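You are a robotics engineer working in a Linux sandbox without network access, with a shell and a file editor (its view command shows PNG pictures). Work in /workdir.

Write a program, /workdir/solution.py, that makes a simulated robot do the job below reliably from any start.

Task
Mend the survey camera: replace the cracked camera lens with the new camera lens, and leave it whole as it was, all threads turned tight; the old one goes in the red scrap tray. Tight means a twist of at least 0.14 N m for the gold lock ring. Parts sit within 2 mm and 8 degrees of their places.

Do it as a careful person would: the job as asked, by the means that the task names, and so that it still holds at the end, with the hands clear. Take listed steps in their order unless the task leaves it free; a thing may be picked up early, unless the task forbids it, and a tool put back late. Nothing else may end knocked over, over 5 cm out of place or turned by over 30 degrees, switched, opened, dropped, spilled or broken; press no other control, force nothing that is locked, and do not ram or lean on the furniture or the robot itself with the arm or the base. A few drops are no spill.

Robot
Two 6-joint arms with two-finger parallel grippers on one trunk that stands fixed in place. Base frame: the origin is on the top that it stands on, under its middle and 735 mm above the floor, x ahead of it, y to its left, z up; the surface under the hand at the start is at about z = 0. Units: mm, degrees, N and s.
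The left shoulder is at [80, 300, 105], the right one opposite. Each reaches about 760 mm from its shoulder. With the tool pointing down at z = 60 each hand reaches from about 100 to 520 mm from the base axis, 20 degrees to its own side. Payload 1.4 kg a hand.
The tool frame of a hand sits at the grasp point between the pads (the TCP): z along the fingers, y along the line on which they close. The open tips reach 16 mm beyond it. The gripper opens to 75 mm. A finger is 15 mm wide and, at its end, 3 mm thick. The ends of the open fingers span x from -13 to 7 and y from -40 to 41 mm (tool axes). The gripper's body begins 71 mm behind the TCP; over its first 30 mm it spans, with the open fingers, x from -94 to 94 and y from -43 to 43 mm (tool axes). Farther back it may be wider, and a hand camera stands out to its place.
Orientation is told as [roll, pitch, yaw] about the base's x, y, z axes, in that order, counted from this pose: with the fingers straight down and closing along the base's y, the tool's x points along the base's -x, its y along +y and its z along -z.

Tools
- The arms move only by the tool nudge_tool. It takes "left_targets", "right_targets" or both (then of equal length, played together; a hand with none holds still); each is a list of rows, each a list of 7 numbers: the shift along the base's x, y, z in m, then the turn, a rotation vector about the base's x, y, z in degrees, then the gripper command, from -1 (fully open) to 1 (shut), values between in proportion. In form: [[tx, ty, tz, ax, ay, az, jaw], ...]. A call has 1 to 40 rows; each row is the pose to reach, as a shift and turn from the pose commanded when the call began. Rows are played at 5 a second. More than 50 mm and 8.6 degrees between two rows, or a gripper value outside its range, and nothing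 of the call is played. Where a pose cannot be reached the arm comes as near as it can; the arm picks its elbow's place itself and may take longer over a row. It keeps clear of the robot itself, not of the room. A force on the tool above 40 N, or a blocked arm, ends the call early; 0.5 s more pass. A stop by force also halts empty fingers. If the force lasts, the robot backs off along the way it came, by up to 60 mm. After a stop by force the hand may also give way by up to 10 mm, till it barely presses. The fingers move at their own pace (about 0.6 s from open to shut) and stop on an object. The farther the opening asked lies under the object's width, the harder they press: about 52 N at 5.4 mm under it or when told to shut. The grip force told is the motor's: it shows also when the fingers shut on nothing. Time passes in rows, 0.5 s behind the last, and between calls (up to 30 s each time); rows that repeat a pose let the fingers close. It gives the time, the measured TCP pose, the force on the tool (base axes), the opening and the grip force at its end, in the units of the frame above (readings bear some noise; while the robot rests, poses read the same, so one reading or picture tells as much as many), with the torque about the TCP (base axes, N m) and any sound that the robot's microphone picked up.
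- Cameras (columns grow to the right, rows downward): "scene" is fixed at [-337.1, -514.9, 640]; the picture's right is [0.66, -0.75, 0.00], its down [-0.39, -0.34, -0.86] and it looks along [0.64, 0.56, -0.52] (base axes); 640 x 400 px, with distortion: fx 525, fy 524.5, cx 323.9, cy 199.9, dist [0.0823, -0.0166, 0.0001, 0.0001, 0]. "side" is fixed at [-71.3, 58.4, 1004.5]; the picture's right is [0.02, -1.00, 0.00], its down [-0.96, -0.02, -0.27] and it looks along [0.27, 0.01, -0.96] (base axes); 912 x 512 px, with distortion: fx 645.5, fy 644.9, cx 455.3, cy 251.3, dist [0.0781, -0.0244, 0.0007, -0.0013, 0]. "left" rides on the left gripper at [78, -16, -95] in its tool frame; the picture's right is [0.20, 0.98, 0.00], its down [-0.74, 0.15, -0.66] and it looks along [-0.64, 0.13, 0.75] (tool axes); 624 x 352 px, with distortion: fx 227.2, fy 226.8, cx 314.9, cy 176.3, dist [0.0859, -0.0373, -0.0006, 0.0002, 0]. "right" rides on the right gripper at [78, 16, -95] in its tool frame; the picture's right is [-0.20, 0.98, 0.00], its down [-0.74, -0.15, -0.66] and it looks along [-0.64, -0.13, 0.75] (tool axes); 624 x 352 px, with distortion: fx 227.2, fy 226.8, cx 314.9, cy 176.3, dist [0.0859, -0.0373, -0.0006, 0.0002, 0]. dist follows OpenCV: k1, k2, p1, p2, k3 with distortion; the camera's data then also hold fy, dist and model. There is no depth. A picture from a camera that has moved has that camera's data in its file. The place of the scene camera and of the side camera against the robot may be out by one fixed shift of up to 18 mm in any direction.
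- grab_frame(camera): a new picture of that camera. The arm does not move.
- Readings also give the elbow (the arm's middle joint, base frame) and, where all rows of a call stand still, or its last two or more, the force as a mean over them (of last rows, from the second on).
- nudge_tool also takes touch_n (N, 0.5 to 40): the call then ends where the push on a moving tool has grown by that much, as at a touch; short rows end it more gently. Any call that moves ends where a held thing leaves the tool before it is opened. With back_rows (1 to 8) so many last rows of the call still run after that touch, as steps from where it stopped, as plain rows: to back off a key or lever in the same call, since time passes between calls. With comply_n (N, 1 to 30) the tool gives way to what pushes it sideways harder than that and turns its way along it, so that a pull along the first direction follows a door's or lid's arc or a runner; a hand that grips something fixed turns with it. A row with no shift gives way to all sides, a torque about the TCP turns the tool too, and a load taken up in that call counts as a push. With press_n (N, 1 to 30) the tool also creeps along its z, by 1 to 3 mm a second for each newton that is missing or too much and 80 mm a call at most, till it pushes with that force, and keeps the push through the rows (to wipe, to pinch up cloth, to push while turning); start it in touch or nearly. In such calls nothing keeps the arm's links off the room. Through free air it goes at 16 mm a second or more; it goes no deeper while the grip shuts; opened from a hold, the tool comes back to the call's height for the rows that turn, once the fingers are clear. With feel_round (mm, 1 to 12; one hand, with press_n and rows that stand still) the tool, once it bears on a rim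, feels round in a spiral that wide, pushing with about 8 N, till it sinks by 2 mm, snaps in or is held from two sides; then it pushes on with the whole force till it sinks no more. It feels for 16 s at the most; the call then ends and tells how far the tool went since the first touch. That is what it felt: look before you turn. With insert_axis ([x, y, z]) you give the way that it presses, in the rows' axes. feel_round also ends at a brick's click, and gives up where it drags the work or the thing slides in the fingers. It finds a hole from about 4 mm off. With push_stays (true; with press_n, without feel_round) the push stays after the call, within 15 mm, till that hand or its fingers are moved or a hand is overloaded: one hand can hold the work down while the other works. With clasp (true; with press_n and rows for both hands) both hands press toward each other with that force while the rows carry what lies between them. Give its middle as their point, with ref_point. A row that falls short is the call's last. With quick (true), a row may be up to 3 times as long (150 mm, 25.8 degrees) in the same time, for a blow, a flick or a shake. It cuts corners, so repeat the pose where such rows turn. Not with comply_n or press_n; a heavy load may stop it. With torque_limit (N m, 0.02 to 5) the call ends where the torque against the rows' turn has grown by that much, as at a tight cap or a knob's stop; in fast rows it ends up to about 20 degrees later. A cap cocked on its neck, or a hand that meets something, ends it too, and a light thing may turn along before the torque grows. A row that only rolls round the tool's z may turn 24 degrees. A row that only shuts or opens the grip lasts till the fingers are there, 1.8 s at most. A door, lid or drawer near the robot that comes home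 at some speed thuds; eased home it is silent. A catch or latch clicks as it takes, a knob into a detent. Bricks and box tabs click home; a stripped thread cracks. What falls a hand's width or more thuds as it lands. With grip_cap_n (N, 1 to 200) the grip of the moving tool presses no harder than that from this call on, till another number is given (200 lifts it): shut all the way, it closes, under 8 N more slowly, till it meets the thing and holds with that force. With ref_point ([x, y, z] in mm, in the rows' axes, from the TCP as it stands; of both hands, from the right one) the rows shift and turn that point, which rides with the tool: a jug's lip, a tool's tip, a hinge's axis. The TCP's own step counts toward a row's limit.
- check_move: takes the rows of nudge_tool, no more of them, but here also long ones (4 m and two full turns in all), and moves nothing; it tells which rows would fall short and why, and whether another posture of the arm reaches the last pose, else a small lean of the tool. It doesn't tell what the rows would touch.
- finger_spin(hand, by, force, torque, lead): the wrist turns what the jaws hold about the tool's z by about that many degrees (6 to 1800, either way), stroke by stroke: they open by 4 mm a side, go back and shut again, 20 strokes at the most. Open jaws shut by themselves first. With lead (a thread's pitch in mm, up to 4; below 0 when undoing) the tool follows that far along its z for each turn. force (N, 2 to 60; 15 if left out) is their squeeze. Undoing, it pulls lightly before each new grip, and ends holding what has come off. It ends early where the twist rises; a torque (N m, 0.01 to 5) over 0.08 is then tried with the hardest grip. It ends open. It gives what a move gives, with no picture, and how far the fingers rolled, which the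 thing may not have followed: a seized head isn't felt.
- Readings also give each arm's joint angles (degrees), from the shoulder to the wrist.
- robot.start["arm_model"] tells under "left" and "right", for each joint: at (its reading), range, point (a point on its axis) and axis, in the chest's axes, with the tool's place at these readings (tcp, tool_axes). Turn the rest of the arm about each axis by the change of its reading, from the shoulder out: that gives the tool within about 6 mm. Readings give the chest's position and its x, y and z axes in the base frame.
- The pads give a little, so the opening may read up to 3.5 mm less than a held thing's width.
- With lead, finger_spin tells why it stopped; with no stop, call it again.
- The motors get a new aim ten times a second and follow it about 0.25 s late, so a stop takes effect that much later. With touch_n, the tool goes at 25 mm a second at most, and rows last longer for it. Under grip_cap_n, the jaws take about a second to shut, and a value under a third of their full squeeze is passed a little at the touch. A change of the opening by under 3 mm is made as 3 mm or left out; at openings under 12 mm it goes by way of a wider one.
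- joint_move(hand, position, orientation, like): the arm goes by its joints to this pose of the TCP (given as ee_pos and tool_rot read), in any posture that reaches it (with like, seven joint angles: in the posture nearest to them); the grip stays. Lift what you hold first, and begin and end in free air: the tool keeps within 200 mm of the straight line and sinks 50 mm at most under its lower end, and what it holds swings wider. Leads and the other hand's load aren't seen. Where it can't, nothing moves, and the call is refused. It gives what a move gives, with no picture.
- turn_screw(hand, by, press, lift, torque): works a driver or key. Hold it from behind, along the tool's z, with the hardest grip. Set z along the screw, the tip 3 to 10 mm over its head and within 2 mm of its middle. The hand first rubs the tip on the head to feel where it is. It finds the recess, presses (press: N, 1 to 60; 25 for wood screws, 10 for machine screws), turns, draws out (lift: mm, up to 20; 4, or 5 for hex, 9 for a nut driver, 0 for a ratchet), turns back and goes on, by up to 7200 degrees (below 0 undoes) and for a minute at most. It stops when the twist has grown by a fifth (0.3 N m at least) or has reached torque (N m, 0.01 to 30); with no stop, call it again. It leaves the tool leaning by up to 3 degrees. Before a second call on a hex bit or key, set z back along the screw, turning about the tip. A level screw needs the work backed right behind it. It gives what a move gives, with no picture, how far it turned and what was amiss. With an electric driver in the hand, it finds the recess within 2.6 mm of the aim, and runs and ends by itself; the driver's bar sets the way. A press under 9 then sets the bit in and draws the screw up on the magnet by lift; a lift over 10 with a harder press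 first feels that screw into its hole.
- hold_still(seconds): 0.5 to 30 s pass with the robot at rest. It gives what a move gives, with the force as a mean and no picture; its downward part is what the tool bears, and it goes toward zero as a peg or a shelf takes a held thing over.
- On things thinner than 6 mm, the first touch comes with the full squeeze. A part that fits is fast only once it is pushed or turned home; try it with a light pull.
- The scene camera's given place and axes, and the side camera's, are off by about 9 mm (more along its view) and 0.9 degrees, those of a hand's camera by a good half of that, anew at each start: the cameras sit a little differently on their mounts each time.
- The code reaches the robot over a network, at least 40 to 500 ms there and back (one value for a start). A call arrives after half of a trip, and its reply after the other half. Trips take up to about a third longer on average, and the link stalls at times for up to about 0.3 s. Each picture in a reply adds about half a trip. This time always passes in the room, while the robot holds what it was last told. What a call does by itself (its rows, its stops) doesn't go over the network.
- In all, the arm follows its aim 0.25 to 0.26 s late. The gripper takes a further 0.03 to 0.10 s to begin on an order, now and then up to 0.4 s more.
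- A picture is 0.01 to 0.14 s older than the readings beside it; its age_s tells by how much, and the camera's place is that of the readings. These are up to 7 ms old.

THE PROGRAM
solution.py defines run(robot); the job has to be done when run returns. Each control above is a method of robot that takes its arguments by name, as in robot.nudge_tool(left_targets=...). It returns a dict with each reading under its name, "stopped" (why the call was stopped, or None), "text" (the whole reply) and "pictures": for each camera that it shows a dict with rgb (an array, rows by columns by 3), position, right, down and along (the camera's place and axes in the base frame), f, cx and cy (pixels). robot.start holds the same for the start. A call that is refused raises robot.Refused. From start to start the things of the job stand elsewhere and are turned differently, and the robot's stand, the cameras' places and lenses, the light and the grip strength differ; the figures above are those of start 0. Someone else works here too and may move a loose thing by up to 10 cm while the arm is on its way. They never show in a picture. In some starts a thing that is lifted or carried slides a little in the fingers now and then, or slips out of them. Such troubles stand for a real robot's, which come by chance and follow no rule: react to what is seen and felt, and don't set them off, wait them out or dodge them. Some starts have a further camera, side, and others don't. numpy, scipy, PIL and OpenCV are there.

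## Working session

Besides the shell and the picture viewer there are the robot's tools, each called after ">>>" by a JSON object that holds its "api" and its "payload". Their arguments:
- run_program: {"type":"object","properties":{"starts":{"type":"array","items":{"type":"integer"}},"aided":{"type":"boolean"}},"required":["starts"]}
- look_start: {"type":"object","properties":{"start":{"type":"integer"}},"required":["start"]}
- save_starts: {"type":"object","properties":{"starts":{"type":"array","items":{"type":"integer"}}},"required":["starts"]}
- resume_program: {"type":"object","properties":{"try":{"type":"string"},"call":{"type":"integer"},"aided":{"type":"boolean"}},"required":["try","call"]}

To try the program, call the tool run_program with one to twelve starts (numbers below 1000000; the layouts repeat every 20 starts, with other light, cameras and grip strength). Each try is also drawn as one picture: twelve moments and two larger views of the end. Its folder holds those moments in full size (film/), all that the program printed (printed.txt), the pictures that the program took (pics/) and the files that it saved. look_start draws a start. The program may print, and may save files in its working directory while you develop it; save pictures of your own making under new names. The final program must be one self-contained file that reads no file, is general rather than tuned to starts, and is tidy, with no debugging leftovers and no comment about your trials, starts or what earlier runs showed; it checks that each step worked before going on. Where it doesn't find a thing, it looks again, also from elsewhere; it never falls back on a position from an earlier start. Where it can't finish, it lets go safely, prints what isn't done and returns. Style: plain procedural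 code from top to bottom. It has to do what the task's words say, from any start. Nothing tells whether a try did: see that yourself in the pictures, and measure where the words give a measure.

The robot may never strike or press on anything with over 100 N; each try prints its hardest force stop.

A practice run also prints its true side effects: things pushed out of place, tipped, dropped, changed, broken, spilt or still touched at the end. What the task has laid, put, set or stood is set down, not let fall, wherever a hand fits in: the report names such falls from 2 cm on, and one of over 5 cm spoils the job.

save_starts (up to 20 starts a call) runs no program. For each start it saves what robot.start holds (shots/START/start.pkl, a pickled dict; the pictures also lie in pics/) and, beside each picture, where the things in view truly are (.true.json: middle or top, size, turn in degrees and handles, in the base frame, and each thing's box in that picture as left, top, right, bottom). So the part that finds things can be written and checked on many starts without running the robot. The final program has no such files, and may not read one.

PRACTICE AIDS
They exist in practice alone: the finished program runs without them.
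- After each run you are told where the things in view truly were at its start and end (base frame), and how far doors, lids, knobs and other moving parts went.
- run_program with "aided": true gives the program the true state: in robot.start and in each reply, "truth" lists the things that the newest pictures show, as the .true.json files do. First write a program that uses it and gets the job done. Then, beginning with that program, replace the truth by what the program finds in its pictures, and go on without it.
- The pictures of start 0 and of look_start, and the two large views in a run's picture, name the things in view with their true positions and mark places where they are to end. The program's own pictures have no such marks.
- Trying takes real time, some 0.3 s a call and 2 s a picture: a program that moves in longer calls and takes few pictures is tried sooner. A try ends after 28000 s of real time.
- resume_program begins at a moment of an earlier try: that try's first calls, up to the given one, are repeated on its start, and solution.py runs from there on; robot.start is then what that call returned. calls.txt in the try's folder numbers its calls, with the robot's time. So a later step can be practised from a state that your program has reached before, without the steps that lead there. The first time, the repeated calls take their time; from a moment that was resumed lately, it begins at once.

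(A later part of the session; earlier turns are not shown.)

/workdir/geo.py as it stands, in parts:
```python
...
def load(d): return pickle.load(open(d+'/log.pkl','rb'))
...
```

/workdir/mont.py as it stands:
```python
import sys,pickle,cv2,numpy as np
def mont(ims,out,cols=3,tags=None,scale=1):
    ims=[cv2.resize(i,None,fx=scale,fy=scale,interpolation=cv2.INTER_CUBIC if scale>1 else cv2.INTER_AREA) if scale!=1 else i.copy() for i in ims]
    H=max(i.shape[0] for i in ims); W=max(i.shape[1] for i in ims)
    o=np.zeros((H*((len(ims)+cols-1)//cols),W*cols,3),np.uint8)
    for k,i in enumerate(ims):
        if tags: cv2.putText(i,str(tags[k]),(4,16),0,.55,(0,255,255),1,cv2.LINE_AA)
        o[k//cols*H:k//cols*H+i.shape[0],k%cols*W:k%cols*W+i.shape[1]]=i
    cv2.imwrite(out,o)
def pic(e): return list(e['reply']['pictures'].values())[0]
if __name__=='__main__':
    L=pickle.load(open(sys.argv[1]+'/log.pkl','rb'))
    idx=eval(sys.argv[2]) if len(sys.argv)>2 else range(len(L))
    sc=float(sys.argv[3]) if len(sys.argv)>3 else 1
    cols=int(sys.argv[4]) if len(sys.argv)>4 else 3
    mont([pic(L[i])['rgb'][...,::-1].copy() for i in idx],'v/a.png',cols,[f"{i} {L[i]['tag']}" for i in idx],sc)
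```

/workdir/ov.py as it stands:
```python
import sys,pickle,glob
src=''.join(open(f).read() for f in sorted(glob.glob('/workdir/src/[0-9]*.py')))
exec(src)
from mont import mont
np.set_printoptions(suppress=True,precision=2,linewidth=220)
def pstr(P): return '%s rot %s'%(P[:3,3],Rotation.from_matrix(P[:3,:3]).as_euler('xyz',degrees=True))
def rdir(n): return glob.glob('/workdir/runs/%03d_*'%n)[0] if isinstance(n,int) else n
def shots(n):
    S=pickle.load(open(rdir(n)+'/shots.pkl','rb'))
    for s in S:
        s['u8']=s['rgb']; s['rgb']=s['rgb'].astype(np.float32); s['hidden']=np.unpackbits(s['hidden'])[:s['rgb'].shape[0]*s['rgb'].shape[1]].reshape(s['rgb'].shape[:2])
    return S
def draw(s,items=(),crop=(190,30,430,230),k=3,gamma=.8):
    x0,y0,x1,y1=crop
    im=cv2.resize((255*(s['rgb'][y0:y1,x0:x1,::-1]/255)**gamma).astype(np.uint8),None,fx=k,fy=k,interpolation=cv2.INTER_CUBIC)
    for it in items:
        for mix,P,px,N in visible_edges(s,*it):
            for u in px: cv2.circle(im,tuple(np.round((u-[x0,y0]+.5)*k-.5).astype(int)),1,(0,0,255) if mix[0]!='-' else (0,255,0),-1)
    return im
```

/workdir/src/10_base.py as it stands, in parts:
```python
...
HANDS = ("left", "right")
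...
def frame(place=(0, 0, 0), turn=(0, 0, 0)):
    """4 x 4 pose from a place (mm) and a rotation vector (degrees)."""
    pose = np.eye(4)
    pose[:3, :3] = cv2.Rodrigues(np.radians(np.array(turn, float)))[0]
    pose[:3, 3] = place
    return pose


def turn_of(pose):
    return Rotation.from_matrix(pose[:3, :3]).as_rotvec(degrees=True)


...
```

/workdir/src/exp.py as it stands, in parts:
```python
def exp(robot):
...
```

```bash
cd /workdir && python3 - <<'E'
from ov import *
S=shots(13); print(len(S),[s['tag'] for s in S])
S=shots(12); print(len(S),[s['tag'] for s in S])
S=shots(8); print(len(S),[s['tag'] for s in S])
S=shots(9); print(len(S),[s['tag'] for s in S])
S=shots(10); print(len(S),[s['tag'] for s in S])
S=shots(11); print(len(S),[s['tag'] for s in S])
S=shots(7); print(len(S),[s['tag'] for s in S])
S=shots(6); print(len(S),[s['tag'] for s in S])
S=shots(5); print(len(S),[s['tag'] for s in S])
E
head -c 3000 runs/013_start0/printed.txt
```

```text
65 ['', '', '', '', '', '', '', '', '', '', '', '', '', '', '', '', '', '', '', '', '', '', '', '', '', '', '', '', '', '', '', '', '', '', '', '', '', '', '', '', '', '', '', '', '', '', '', '', '', '', '', '', '', '', '', '', '', '', '', '', '', '', '', '', '']
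47 ['', '', '', '', '', '', '', '', '', '', '', '', '', '', '', '', '', '', '', '', '', '', '', '', '', '', '', '', '', '', '', '', '', '', '', '', '', '', '', '', '', '', '', '', '', '', '']
29 ['', '', '', '', '', '', '', '', '', '', '', '', '', '', '', '', '', '', '', '', '', '', '', '', '', '', '', '', '']
0 []
41 ['', '', '', '', '', '', '', '', '', '', '', '', '', '', '', '', '', '', '', '', '', '', '', '', '', '', '', '', '', '', '', '', '', '', '', '', '', '', '', '', '']
31 ['', '', '', '', '', '', '', '', '', '', '', '', '', '', '', '', '', '', '', '', '', '', '', '', '', '', '', '', '', '', '']
42 ['', '', '', '', '', '', '', '', '', '', '', '', '', '', '', '', '', '', '', '', '', '', '', '', '', '', '', '', '', '', '', '', '', '', '', '', '', '', '', '', '', '']
0 []
28 ['', '', '', '', '', '', '', '', '', '', '', '', '', '', '', '', '', '', '', '', '', '', '', '', '', '', '', '']
#4  t 485.6 true [231.35  91.7   89.03] rot [  0.01  -0.02 -57.61] F [0.5, 0.3, -0.1] T [-0.02, -0.01, -0.01] gap 61.9 0.0 stop None 
#9 shut 8 t 491.1 true [231.73  91.26  88.92] rot [  0.21   0.12 -29.73] F [-2.6, 2.8, 0.1] T [-0.03, -0.04, -0.07] gap 49.4 10.3 stop None 
gold [230.0, 100.0, 79.0] yaw -93.0 tilt 0
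#11 step t 492.4 true [231.74  91.1   88.92] rot [  0.34   0.12 -29.22] F [-0.2, 1.1, 1.0] T [-0.1, 0.08, -0.21] gap 49.4 10.5 stop None 
        -93.0 17.7 []
#13 step t 493.7 true [231.81  91.07  88.93] rot [  0.17   0.33 -26.53] F [2.2, -1.5, 2.9] T [0.02, -0.09, -0.18] gap 49.4 10.4 stop None 
        -90.0 19.9 []
#15 step t 495.0 true [231.76  91.05  88.98] rot [  0.24   0.39 -24.92] F [1.7, -1.4, 2.0] T [-0.15, 0.04, -0.17] gap 49.4 11.0 stop None 
        -89.0 21.3 []
#17 step t 496.3 true [231.66  91.06  88.96] rot [  0.2   -0.09 -22.77] F [0.1, 0.5, 1.6] T [-0.02, 0.01, -0.16] gap 49.4 10.9 stop None 
        -87.0 23.2 []
#19 step t 497.6 true [231.72  91.11  88.94] rot [  0.12   0.12 -20.37] F [-0.2, 0.7, 2.2] T [-0.05, 0.0, -0.15] gap 49.4 11.1 stop None 
        -84.0 25.2 []
#21 step t 498.9 true [231.73  91.09  88.96] rot [  0.21   0.22 -18.66] F [1.9, -0.6, 3.6] T [-0.08, -0.02, -0.13] gap 49.4 11.0 stop None 
        -83.0 26.7 []
#23 step t 500.2 true [231.73  91.12  88.85] rot [  0.29   0.15 -16.17] F [2.7, -0.8, 5.7] T [-0.1, 0.02, -0.08] gap 49.4 11.1 stop None 
        -80.0 28.9 []
#25 step t 501.5 true [231.72  91.24  88.88] rot [  0.12   0.4  -13.85] F [1.7, -2.0, 2.8] T [0.06, -0.08, -0.06] gap 49.4 11.1 stop None 
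        -78.0 30.7 []
#27 step t 502.9 true [231.74  91.26  88.84] rot [  0.1    0.36 -13.83] F [2.1, -1.6, 1.0] T [0.16, -0.01, 0.04] gap 49.4 10.9 stop None 
        -78.0 30.7 []
#29 step t 504.2 true [231.79  91.24  88.8 ] rot [ -0.09   0.32 -15.37] F [-0.8, -0.4, 0.3] T [0.21, -0.01, 0.06] gap 49.4 10.7 stop None 
        -79.0 29.2 []
#31 step t 505.5 true [231.79  91.07  88.75] rot [  0.07   0.22 -17.71] F [-2.7, 2.4, 1.2] T [0.01, -0.08, 0.11] gap 49.4 11.0 stop None 
        -81.0 27.3 []
#33 step t 506.8 true [231.81  91.13  88.69] rot [ -0.12   0.19 -18.99] F [1.3, -1.5, 1.3] T [0.2, -0.03, 0.1] gap 49.4 10.4 stop None 
        -83.0 26.1 []
#35 step t 508.1 true [231.82  91.06  88.74] rot [ -0.01   0.13 -21.5 ] F [-2.6, 3.2, 0.2] T [-0.09, 0.02, 0.14] gap 49.4 10.9 stop None 
        -85.0 24.0 []
#37 step t 509.4 true [231.81  91.1   88.73] rot [ -0.08   0.01 -23.23] F [2.1, -1.1, 1.7] T [0.05, 0.05, 0.15] gap 49.4 10.6 stop None 
        -87.0 22.4 []
#39 step t 510.7 true [231.88  91.05  88.73] rot [ -0.02   0.24 -25.11] F [-1.5, 3.1, 0.0] T [-0.08, 0.01, 0.18] gap 49.4 10.4 stop None 
        -88.0 20.8 []
#41 step t 512.0 true [232.17  91.05  88.68] rot [ -0.25   0.17 -26.82] F [1.3, -2.2, 1.5] T [0.1, 0.01, 0.18] gap 49.4 10.2 stop None 
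        -89.0 19.2 []
#43 step t 513.3 true [232.64  90.66  88.8 ] rot [  0.13  -0.15 -29.1 ] F [-2.8, 2.1, 0.7] T [0.06, -0.02, 0.12] gap 49.4
```

```bash
cd /workdir && for r in 005 008 011 012; do echo "=== $r"; sed -n '/^def servo/,$p' runs/${r}_start0/solution.py | tail -n +7; done
```

```text
=== 005
    return s
def exp(robot):
    begin(robot); h='left'
    go(h,grasp((260,300,150),0)); print(calibrate(h),pstr(state[h]['mount'])); look(h); print(state['grid origin'])
    c=np.array([230,100,0.])
    go(h,grasp(c+[0,0,145],-50)); s=look(h); show(h)
    V=best_shift(s,upright(c),vise_outline,lattice(span(15,1),span(15,1),[0]))
    V,sh=fit(s,V,vise_outline,(5,5,0,0,0,3)); print('vise',pstr(V),sh); c=V[:3,3]
    def ring(s,z):
        ol=lambda e:ring_outline(e,102-z)
        P=best_shift(s,upright(c+[0,0,z]),ol,lattice([0],[0],span(6,.5)))
        P,sh=fit(s,P,ol,(3,3,3,5,5,0)); print('   ring',pstr(P),round(sh,2),tstr('gold'),s.get('grid')); return P
    ring(s,RING_SEAT)
    G=lambda yaw,z=0:grasp(c+[0,0,RING_SEAT+7+z],yaw,0,9.5)
    servo(h,raised(G(-90),25)); s=servo(h,G(-90)); show(h); ring(s,RING_SEAT)
    z=0
    for k in range(8):
        set_gap(h,0,grip_cap_n=30); show(h,'shut')
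        for a in (-80,-50,-10) if k==0 else (-10,):
            go(h,G(a,z+.3)); show(h,'turn'); print(state['reply']['text'] if k==0 and a==-80 else '',end='')
        s=look(h); show(h,'seen'); P=ring(s,RING_SEAT+z)
        set_gap(h,62); s=look(h); P=ring(s,RING_SEAT+z); z=P[2,3]-RING_SEAT
        servo(h,G(-90,z)); show(h,'back')
def run(robot): devrun(robot,exp)
=== 008
    return s
def exp(robot):
    begin(robot); h='left'
    state[h]['gap']=62
    set_gap(h,75)
    print(calibrate(h),pstr(state[h]['mount'])); s=look(h); print(state['grid origin']); show(h)
    c=np.array([230,92,0.])
    V=best_shift(s,upright(c),vise_outline,lattice(span(15,1),span(15,1),[0]))
    V,sh=fit(s,V,vise_outline,(5,5,0,0,0,3)); print('vise',pstr(V),sh); c=V[:3,3]
    def ring(s,z):
        ol=lambda e:ring_outline(e,102-z)
        P=best_shift(s,upright(c+[0,0,z]),ol,lattice([0],[0],span(6,.5)))
        P,sh=fit(s,P,ol,(3,3,3,5,5,0)); print('   ring',pstr(P),round(sh,2),tstr('gold')); return P
    z=3
    G=lambda yaw,z=0:grasp(c+[0,0,RING_SEAT+7+z],yaw,0,9.5)
    servo(h,G(-50,z)); s=look(h); ring(s,RING_SEAT+z)
    set_gap(h,0,grip_cap_n=20); show(h,'shut')
    for dz in (8,16,24,40):
        go(h,G(-50,z+dz),step=4); s=look(h); show(h,'up'); ring(s,RING_SEAT+z+dz); print(tstr('crack'))
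    spot=np.array([140,230,0.])
    W=lambda z:grasp(spot+[0,0,7+z],-50,0,9.5)
    go(h,W(115)); go(h,W(20)); s=look(h); go(h,W(20))
    go(h,W(-6),touch_n=5); show(h,'down'); print(state['reply']['text']); look(h); print(tstr('gold'))
    set_gap(h,70); look(h); print(tstr('gold'))
    go(h,W(60)); look(h); go(h,W(120))
    L=lambda yaw,z=0:grasp(c+[0,0,LENS_SEAT+30+z],yaw,0,7.5)
    go(h,L(-50,35)); s=look(h)
    def lens(s,z):
        P=best_shift(s,upright(c+[0,0,z]),lens_outline,lattice(span(2,1),span(2,1),span(4,1)))
        P,sh=fit(s,P,lens_outline,(3,3,3,5,5,0)); print('   lens',pstr(P),round(sh,2),tstr('crack')); return P
    lens(s,LENS_SEAT)
    set_gap(h,48); s=servo(h,L(-50)); s=look(h); lens(s,LENS_SEAT)
    set_gap(h,0,grip_cap_n=20); show(h,'shut'); s=look(h); lens(s,LENS_SEAT)
    for dz in (4,8,12,16,24,40):
        go(h,L(-50,dz),step=4); s=look(h); show(h,'up'); lens(s,LENS_SEAT+dz)
    for yaw,back in ((-50,30),(-50,60),(0,40),(-110,40)):
        go(h,L(yaw,40)@frame((back,0,0))); look(h)
        go(h,L(yaw,40)@frame((-back,0,0))); look(h)
def run(robot): devrun(robot,exp)
=== 011
    return s
def exp(robot):
    begin(robot); h='left'
    S=pickle.load(open('/workdir/runs/008_start0/shots.pkl','rb'))
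    state[h].update(gap=0,mount=S[-1]['mount'],calibrated=True); state['grid origin']=np.array([-3.32,-8.85])
    set_gap(h,0,grip_cap_n=50); look(h); show(h)
    c=np.array([232.1,90.6,0.])
    L=lambda z,dx=0,dy=0,dyaw=0:grasp(c+[dx,dy,100+z],-50+dyaw)
    for off in ((0,0,0),(0,0,2),(0,0,-2),(0,0,4),(0,0,-4),(0,0,7),(0,0,-7)):
        print('STEPWISE',off)
        go(h,L(34,*off)); look(h)
        for z in (27,22,19,16.5,14,11.5,8,3,-3):
            go(h,L(max(z,tool_pose(h)[2,3]-100-(7 if z>20 or z<9 else 3)),*off)); 
            if z==19: look(h)
            print('   ',z,tool_pose(h)[:3,3]-c-[0,0,100],state['reply'][h+'_ft_force'])
        look(h); show(h,'in'); print(tstr('crack'))
        go(h,raised(tool_pose(h),20),step=5)
    for off in ((2.5,0,0),(0,-2.5,0),(-2,2,0)):
        print('FEEL',off)
        servo(h,L(17,*off)); show(h,'above')
        r=play(h,[tool_pose(h)]*5,press_n=8,feel_round=5); look(h); show(h,'in'); print(tstr('crack')); print([l for l in r['text'].split('\n') if not l.startswith(('left_','right_','chest'))])
        go(h,raised(tool_pose(h),25),step=5); look(h); show(h,'out'); print(tstr('crack'))
def run(robot): devrun(robot,exp)
=== 012
    return s
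def exp(robot):
    begin(robot); h='left'
    S=pickle.load(open('/workdir/runs/008_start0/shots.pkl','rb'))
    state[h].update(gap=0,mount=S[-1]['mount'],calibrated=True); state['grid origin']=np.array([-3.32,-8.85])
    set_gap(h,0,grip_cap_n=20); look(h); show(h)
    c=np.array([232.4,90.9,0.])
    def ring(s,z):
        ol=lambda e:ring_outline(e,102-z)
        P=best_shift(s,upright(c+[0,0,z]),ol,lattice([0],[0],span(6,.5)))
        P,sh=fit(s,P,ol,(3,3,3,5,5,0)); print('   ring',pstr(P),round(sh,2),tstr('gold')); return P
    G=lambda yaw,z:grasp(c+[0,0,z+17.7],yaw)
    go(h,G(-50,112)); look(h)
    for z in (106,101,98,95.5,93,90.5,88,84,80,77,75,73):
        go(h,G(-50,max(z,tool_pose(h)[2,3]-17.7-(7 if z>100 else 4))))
        if z==98: look(h)
        print('   ',z,tool_pose(h)[:3,3]-c-[0,0,17.7],state['reply'][h+'_ft_force'])
    s=look(h); show(h,'in'); ring(s,75)
    set_gap(h,62); s=look(h); z=ring(s,75)[2,3]
    for k in range(18):
        s=servo(h,G(-10,z),n=1); 
        set_gap(h,0); show(h,'shut')
        r=play(h,between(tool_pose(h),G(-90,z-1.5),turn_step=4),torque_limit=.15); s=look(h); show(h,'turn'); ring(s,z)
        set_gap(h,62); s=look(h); z=ring(s,z)[2,3]
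        if r['stopped']: break
def run(robot): devrun(robot,exp)
```

```bash
cd /workdir && cat > gp.py <<'E'
from ov import *
import json
D0=pickle.load(open('shots/0/start.pkl','rb'))
def model(hand):
    m=D0['arm_model'][hand]; k=[0,1,3,4,5,6]
    tool=frame(np.array(m['tcp'])+[0,0,105]); tool[:3,:3]=np.array(m['tool_axes']).T
    return dict(at=np.array(m['at'])[k],axes=np.array(m['axis'])[k],points=np.array(m['point'])[k]+[0,0,105],tool=tool)
def chain(arm,angles):
    poses=np.tile(np.eye(4),(len(angles),1,1)); axes=[];points=[]
    for k in range(6):
        axes.append(poses[:,:3,:3]@arm['axes'][k]); points.append(poses[:,:3,:3]@arm['points'][k]+poses[:,:3,3])
        poses[:,:3,:3]=Rotation.from_rotvec(axes[-1]*(angles[:,k:k+1]-arm['at'][k]),degrees=True).as_matrix()@poses[:,:3,:3]
        poses[:,:3,3]=points[-1]-poses[:,:3,:3]@arm['points'][k]
    poses=poses@arm['tool']
    J=np.stack([np.c_[np.radians(np.cross(a,poses[:,:3,3]-p)),a] for a,p in zip(axes,points)],-1)
    return poses,J
seqs=[]
for r in sorted(glob.glob('runs/0*')):
    try: S=pickle.load(open(r+'/shots.pkl','rb'))
    except: continue
    for h in HANDS:
        L=[s for s in S if s['hand']==h and s['sure'] and 'q' in s]
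        if len(L)<3: continue
        q=np.array([s['q'] for s in L])[:,[0,1,3,4,5,6]]
        T=[s['pose']@inv(s['mount']) for s in L]
        e=np.array([np.r_[t[:3,3]-s['read'][:3,3],turn_of(t@inv(s['read']))] for t,s in zip(T,L)])
        P,J=chain(model(h),q)
        fe=np.abs(P[:,:3,3]-np.array([s['read'][:3,3] for s in L])).max()
        seqs.append((r,h,q,e,P,J)); print(r,h,len(L),'fk err %.1f'%fe)
def cv(sj,sb,st,sl,ell,noise,verbose=False):
    out=[];base=[]
    for r,h,q,e,P,J in seqs:
        G=np.zeros((len(q),6,18)); G[:,:,:6]=J*sj; G[:,:3,6:9]=np.eye(3)*sb; G[:,3:,9:12]=np.eye(3)*sb/8; G[:,:3,12:15]=P[:,:3,:3]*st; G[:,3:,15:]=P[:,:3,:3]*st/6
        G=G.reshape(-1,18); U=np.array([1,1,1,.1,.1,.1])
        K=G@G.T+np.kron(np.exp(-.5*((q[:,None]-q[None])**2).sum(-1)/ell**2),np.diag(U)*sl**2)
        for i in range(1,len(q)):
            if norm(q[i]-q[i-1])<15: continue
            n=6*i; w=np.linalg.solve(K[:n,:n]+np.diag(np.tile(U,i))*noise**2,e[:i].ravel())
            p=K[n:n+6,:n]@w+(e[i-1]-K[n-6:n,:n]@w)*REST
            out.append(e[i]-p); base.append(e[i]-e[i-1])
            if verbose and i<5 : print(r[5:],h,i,out[-1],base[-1])
    f=lambda a:(round(np.sqrt(np.mean(norm(np.array(a)[:,:3],axis=1)**2)),2),round(np.sqrt(np.mean(norm(np.array(a)[:,3:],axis=1)**2)),2),round(norm(np.array(a)[:,:3],axis=1).max(),1))
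    return f(out),f(base),len(out)
for REST in (1,0):
  for args in [(1.5,4,2,1.5,50,.5),(1.5,4,2,.5,50,.5),(1.5,4,0,1.5,50,.5),(0,4,2,3,50,.5),(1.5,4,4,1.5,30,.5),(3,4,4,1,50,1),(1.5,8,4,1,80,1)]: print(REST,args,cv(*args))
E
python3 gp.py
```

```text
runs/005_start0 left 28 fk err 0.5
runs/007_start0 left 42 fk err 0.7
runs/008_start0 left 29 fk err 0.5
runs/010_start0 left 41 fk err 0.5
runs/011_start0 left 31 fk err 0.5
runs/012_start0 left 47 fk err 0.6
runs/013_start0 left 65 fk err 0.5
runs/014_start1 left 4 fk err 0.3
runs/014_start1 right 4 fk err 0.5
runs/014_start11 left 4 fk err 0.4
runs/014_start11 right 4 fk err 0.3
runs/014_start12 left 4 fk err 0.3
runs/014_start12 right 4 fk err 0.2
runs/014_start13 left 4 fk err 0.4
runs/014_start13 right 4 fk err 0.4
runs/014_start2 left 4 fk err 0.3
runs/014_start2 right 4 fk err 0.3
runs/014_start3 left 4 fk err 0.4
runs/014_start3 right 4 fk err 0.3
runs/014_start4 left 4 fk err 0.3
runs/014_start4 right 4 fk err 0.3
runs/014_start5 left 4 fk err 0.5
runs/014_start5 right 4 fk err 0.4
runs/014_start6 left 4 fk err 0.3
runs/014_start6 right 4 fk err 0.4
runs/014_start7 left 4 fk err 0.6
runs/014_start7 right 4 fk err 0.3
runs/014_start8 left 4 fk err 0.4
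runs/014_start8 right 4 fk err 0.3
runs/014_start9 left 4 fk err 0.4
runs/014_start9 right 4 fk err 0.3
1 (1.5, 4, 2, 1.5, 50, 0.5) ((np.float64(1.48), np.float64(0.29), np.float64(5.6)), (np.float64(2.67), np.float64(0.59), np.float64(6.5)), 152)
1 (1.5, 4, 2, 0.5, 50, 0.5) ((np.float64(1.48), np.float64(0.28), np.float64(5.6)), (np.float64(2.67), np.float64(0.59), np.float64(6.5)), 152)
1 (1.5, 4, 0, 1.5, 50, 0.5) ((np.float64(1.45), np.float64(0.29), np.float64(5.4)), (np.float64(2.67), np.float64(0.59), np.float64(6.5)), 152)
1 (0, 4, 2, 3, 50, 0.5) ((np.float64(1.98), np.float64(0.89), np.float64(6.9)), (np.float64(2.67), np.float64(0.59), np.float64(6.5)), 152)
1 (1.5, 4, 4, 1.5, 30, 0.5) ((np.float64(1.76), np.float64(0.36), np.float64(5.8)), (np.float64(2.67), np.float64(0.59), np.float64(6.5)), 152)
1 (3, 4, 4, 1, 50, 1) ((np.float64(1.71), np.float64(0.29), np.float64(7.0)), (np.float64(2.67), np.float64(0.59), np.float64(6.5)), 152)
1 (1.5, 8, 4, 1, 80, 1) ((np.float64(1.46), np.float64(0.31), np.float64(5.0)), (np.float64(2.67), np.float64(0.59), np.float64(6.5)), 152)
0 (1.5, 4, 2, 1.5, 50, 0.5) ((np.float64(1.48), np.float64(0.29), np.float64(5.6)), (np.float64(2.67), np.float64(0.59), np.float64(6.5)), 152)
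0 (1.5, 4, 2, 0.5, 50, 0.5) ((np.float64(1.48), np.float64(0.27), np.float64(5.6)), (np.float64(2.67), np.float64(0.59), np.float64(6.5)), 152)
0 (1.5, 4, 0, 1.5, 50, 0.5) ((np.float64(1.47), np.float64(0.29), np.float64(5.4)), (np.float64(2.67), np.float64(0.59), np.float64(6.5)), 152)
0 (0, 4, 2, 3, 50, 0.5) ((np.float64(2.0), np.float64(0.92), np.float64(6.9)), (np.float64(2.67), np.float64(0.59), np.float64(6.5)), 152)
0 (1.5, 4, 4, 1.5, 30, 0.5) ((np.float64(1.77), np.float64(0.36), np.float64(5.8)), (np.float64(2.67), np.float64(0.59), np.float64(6.5)), 152)
0 (3, 4, 4, 1, 50, 1) ((np.float64(1.71), np.float64(0.28), np.float64(7.1)), (np.float64(2.67), np.float64(0.59), np.float64(6.5)), 152)
0 (1.5, 8, 4, 1, 80, 1) ((np.float64(1.46), np.float64(0.3), np.float64(5.1)), (np.float64(2.67), np.float64(0.59), np.float64(6.5)), 152)
```

```bash
cd /workdir && grep -v "^ *\[" runs/011_start0/printed.txt | cut -c1-150 | sed -n '2,14p;62,74p'; cut -c1-190 runs/012_start0/printed.txt | sed -n '2,20p'; grep -n "down" runs/008_start0/printed.txt | cut -c1-250; python3 - <<'E'
import pickle,glob
seen=set()
for r in glob.glob('/workdir/runs/*/calls.pkl'):
    for c in pickle.load(open(r,'rb')):
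        s=c['reply'].get('stopped')
        if s and s[:25] not in seen: seen.add(s[:25]); print(r[14:24],c['n'],s,[k for k in c['reply'] if not k.startswith(('left_','right_'))])
E
```

```text
STEPWISE (0, 0, 0)
    27 [ 0.44  1.83 28.32] [-0.8, -0.1, 1.0]
    22 [-0.16 -1.07 22.32] [-0.1, 0.1, 0.9]
    19 [ 1.08 -0.04 19.38] [-0.9, -0.1, 1.2]
    16.5 [ 0.58 -0.04 15.68] [1.3, -1.1, 1.1]
    14 [-0.12 -0.54 13.28] [0.6, -0.4, -0.6]
    11.5 [-0.32 -0.14 10.68] [1.7, -2.8, 0.5]
    8 [-0.22 -0.14  9.58] [0.5, 0.3, 0.7]
    3 [-0.02 -0.14  3.38] [0.3, -0.8, 1.9]
    -3 [ 0.18  0.26 -0.82] [1.4, -3.8, 13.0]
#18 in t 345.4 true [232.49  90.79  99.86] rot [ -0.18  -0.13 -50.14] F [1.4, -3.8, 13.0] T [0.12, -0.2, -0.06] gap 28.6 50.3 stop None 
crack [230.0, 100.0, 83.0] yaw -90.0 tilt 0
STEPWISE (0, 0, 2)
STEPWISE (0, 0, 7)
    27 [-1.43  1.75 27.68] [2.5, -2.7, 1.3]
    22 [ 0.37 -0.25 23.88] [0.0, -0.3, 0.3]
    19 [-0.56  0.44 21.69] [-0.7, 1.2, 0.6]
    16.5 [-0.56 -0.06 16.69] [1.7, -1.4, 1.0]
    14 [ 0.74  0.24 14.89] [-1.4, 1.3, -0.6]
    11.5 [ 0.64 -0.16 12.79] [-0.9, -0.1, 1.4]
    8 [-0.56 -0.76  7.69] [0.5, -0.2, 1.0]
    3 [-0.06 -0.36  3.39] [2.5, -2.3, 7.7]
    -3 [0.04 0.04 1.89] [3.0, -3.1, 21.5]
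#88 in t 404.7 true [232.95  90.96 103.04] rot [ -0.51  -0.69 -42.84] F [3.0, -3.1, 21.5] T [0.01, 0.26, -0.03] gap 28.6 50.1 stop None 
crack [230.0, 100.0, 86.0] yaw -83.0 tilt 1
STEPWISE (0, 0, -7)
    106 [  0.54   1.87 106.73] [-1.3, 1.4, -0.9]
    101 [  0.74  -0.03 101.13] [0.8, -0.7, 1.8]
    98 [-0.02  0.63 97.29] [0.5, -0.3, -0.1]
    95.5 [ 0.18 -0.57 95.49] [0.6, 0.0, 0.1]
    93 [ 0.38  0.53 92.39] [2.4, -2.4, 1.4]
    90.5 [-0.22 -0.57 91.09] [-0.7, 0.9, -0.3]
    88 [-0.02  0.13 87.29] [0.9, -2.6, 0.8]
    84 [-0.02 -0.37 85.49] [-0.2, 0.2, 0.2]
    80 [-0.52  0.63 81.79] [-0.1, 0.1, 0.7]
    77 [-0.32 -0.67 77.49] [0.8, -0.5, 1.0]
    75 [ 0.98  0.03 75.39] [-0.2, 0.5, 1.3]
    73 [-0.12 -0.47 74.39] [3.7, -3.0, 10.4]
#21 in t 300.8 true [232.59  90.51  92.44] rot [  0.14  -0.12 -50.19] F [3.7, -3.0, 10.4] T [0.06, 0.05, 0.07] gap 48.9 20.1 stop None 
   ring [232.75  90.25  74.12] rot [-1.5  -0.72  0.01] 0.91 gold [230.0, 100.0, 82.0] yaw -106.0 tilt 0
   ring [232.94  90.29  74.14] rot [-1.16 -1.08  0.01] 0.92 gold [230.0, 100.0, 82.0] yaw -106.0 tilt 0
#27 shut t 307.3 true [233.29  90.77  91.9 ] rot [-0.02 -0.2  -9.5 ] F [-0.3, 0.5, -0.4] T [0.02, -0.01, -0.07] gap 49.1 17.2 stop None 
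#29 turn t 312.5 true [232.2   89.26  91.7 ] rot [ -0.01  -0.39 -87.29] F [0.3, -2.5, 0.4] T [0.0, 0.01, 0.08] gap 48.9 16.8 stop None 
   ring [232.22  89.45  73.38] rot [-2.16  0.24 -0.  ] 0.81 gold [230.0, 100.0, 82.0] yaw 175.0 tilt 0
   ring [232.54  89.59  73.91] rot [-2.73 -0.61  0.01] 0.78 gold [230.0, 100.0, 82.0] yaw 175.0 tilt 0
20:#25 down t 290.4 true [137.5  231.85 117.81] rot [ -0.1    0.65 -49.47] F [0.8, -0.9, 1.5] T [0.01, 0.06, 0.04] gap 48.9 20.6 stop None 
011_start0 115 stopped in row 5 (left hand): it sank and bears again, or is held from two sides; the commanded pose is now the measured one ['stopped', 'text', 'clock', "left joints allow a turn about the tool's z of", 'the left tool went since the first touch', 'chest position', 'chest axes', 'stopped in row 5 (left hand)', 'truth']
012_start0 132 stopped in row 14 (left hand): the torque grew by the amount asked; the commanded pose is now the measured one ['stopped', 'text', 'clock', "left joints allow a turn about the tool's z of", 'chest position', 'chest axes', 'stopped in row 14 (left hand)', 'truth']
010_start0 16 stopped in row 2 (left hand): the force on the tool changed by as much as was asked; the commanded pose now lies on the row's line, as far along as the tool got ['stopped', 'text', 'clock', "left joints allow a turn about the tool's z of", 'chest position', 'chest axes', 'stopped in row 2 (left hand)', 'truth']
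010_start0 31 stopped in row 3 (left hand): the force on the tool changed by as much as was asked; the commanded pose now lies on the row's line, as far along as the tool got ['stopped', 'text', 'clock', "left joints allow a turn about the tool's z of", 'chest position', 'chest axes', 'stopped in row 3 (left hand)', 'truth']
```

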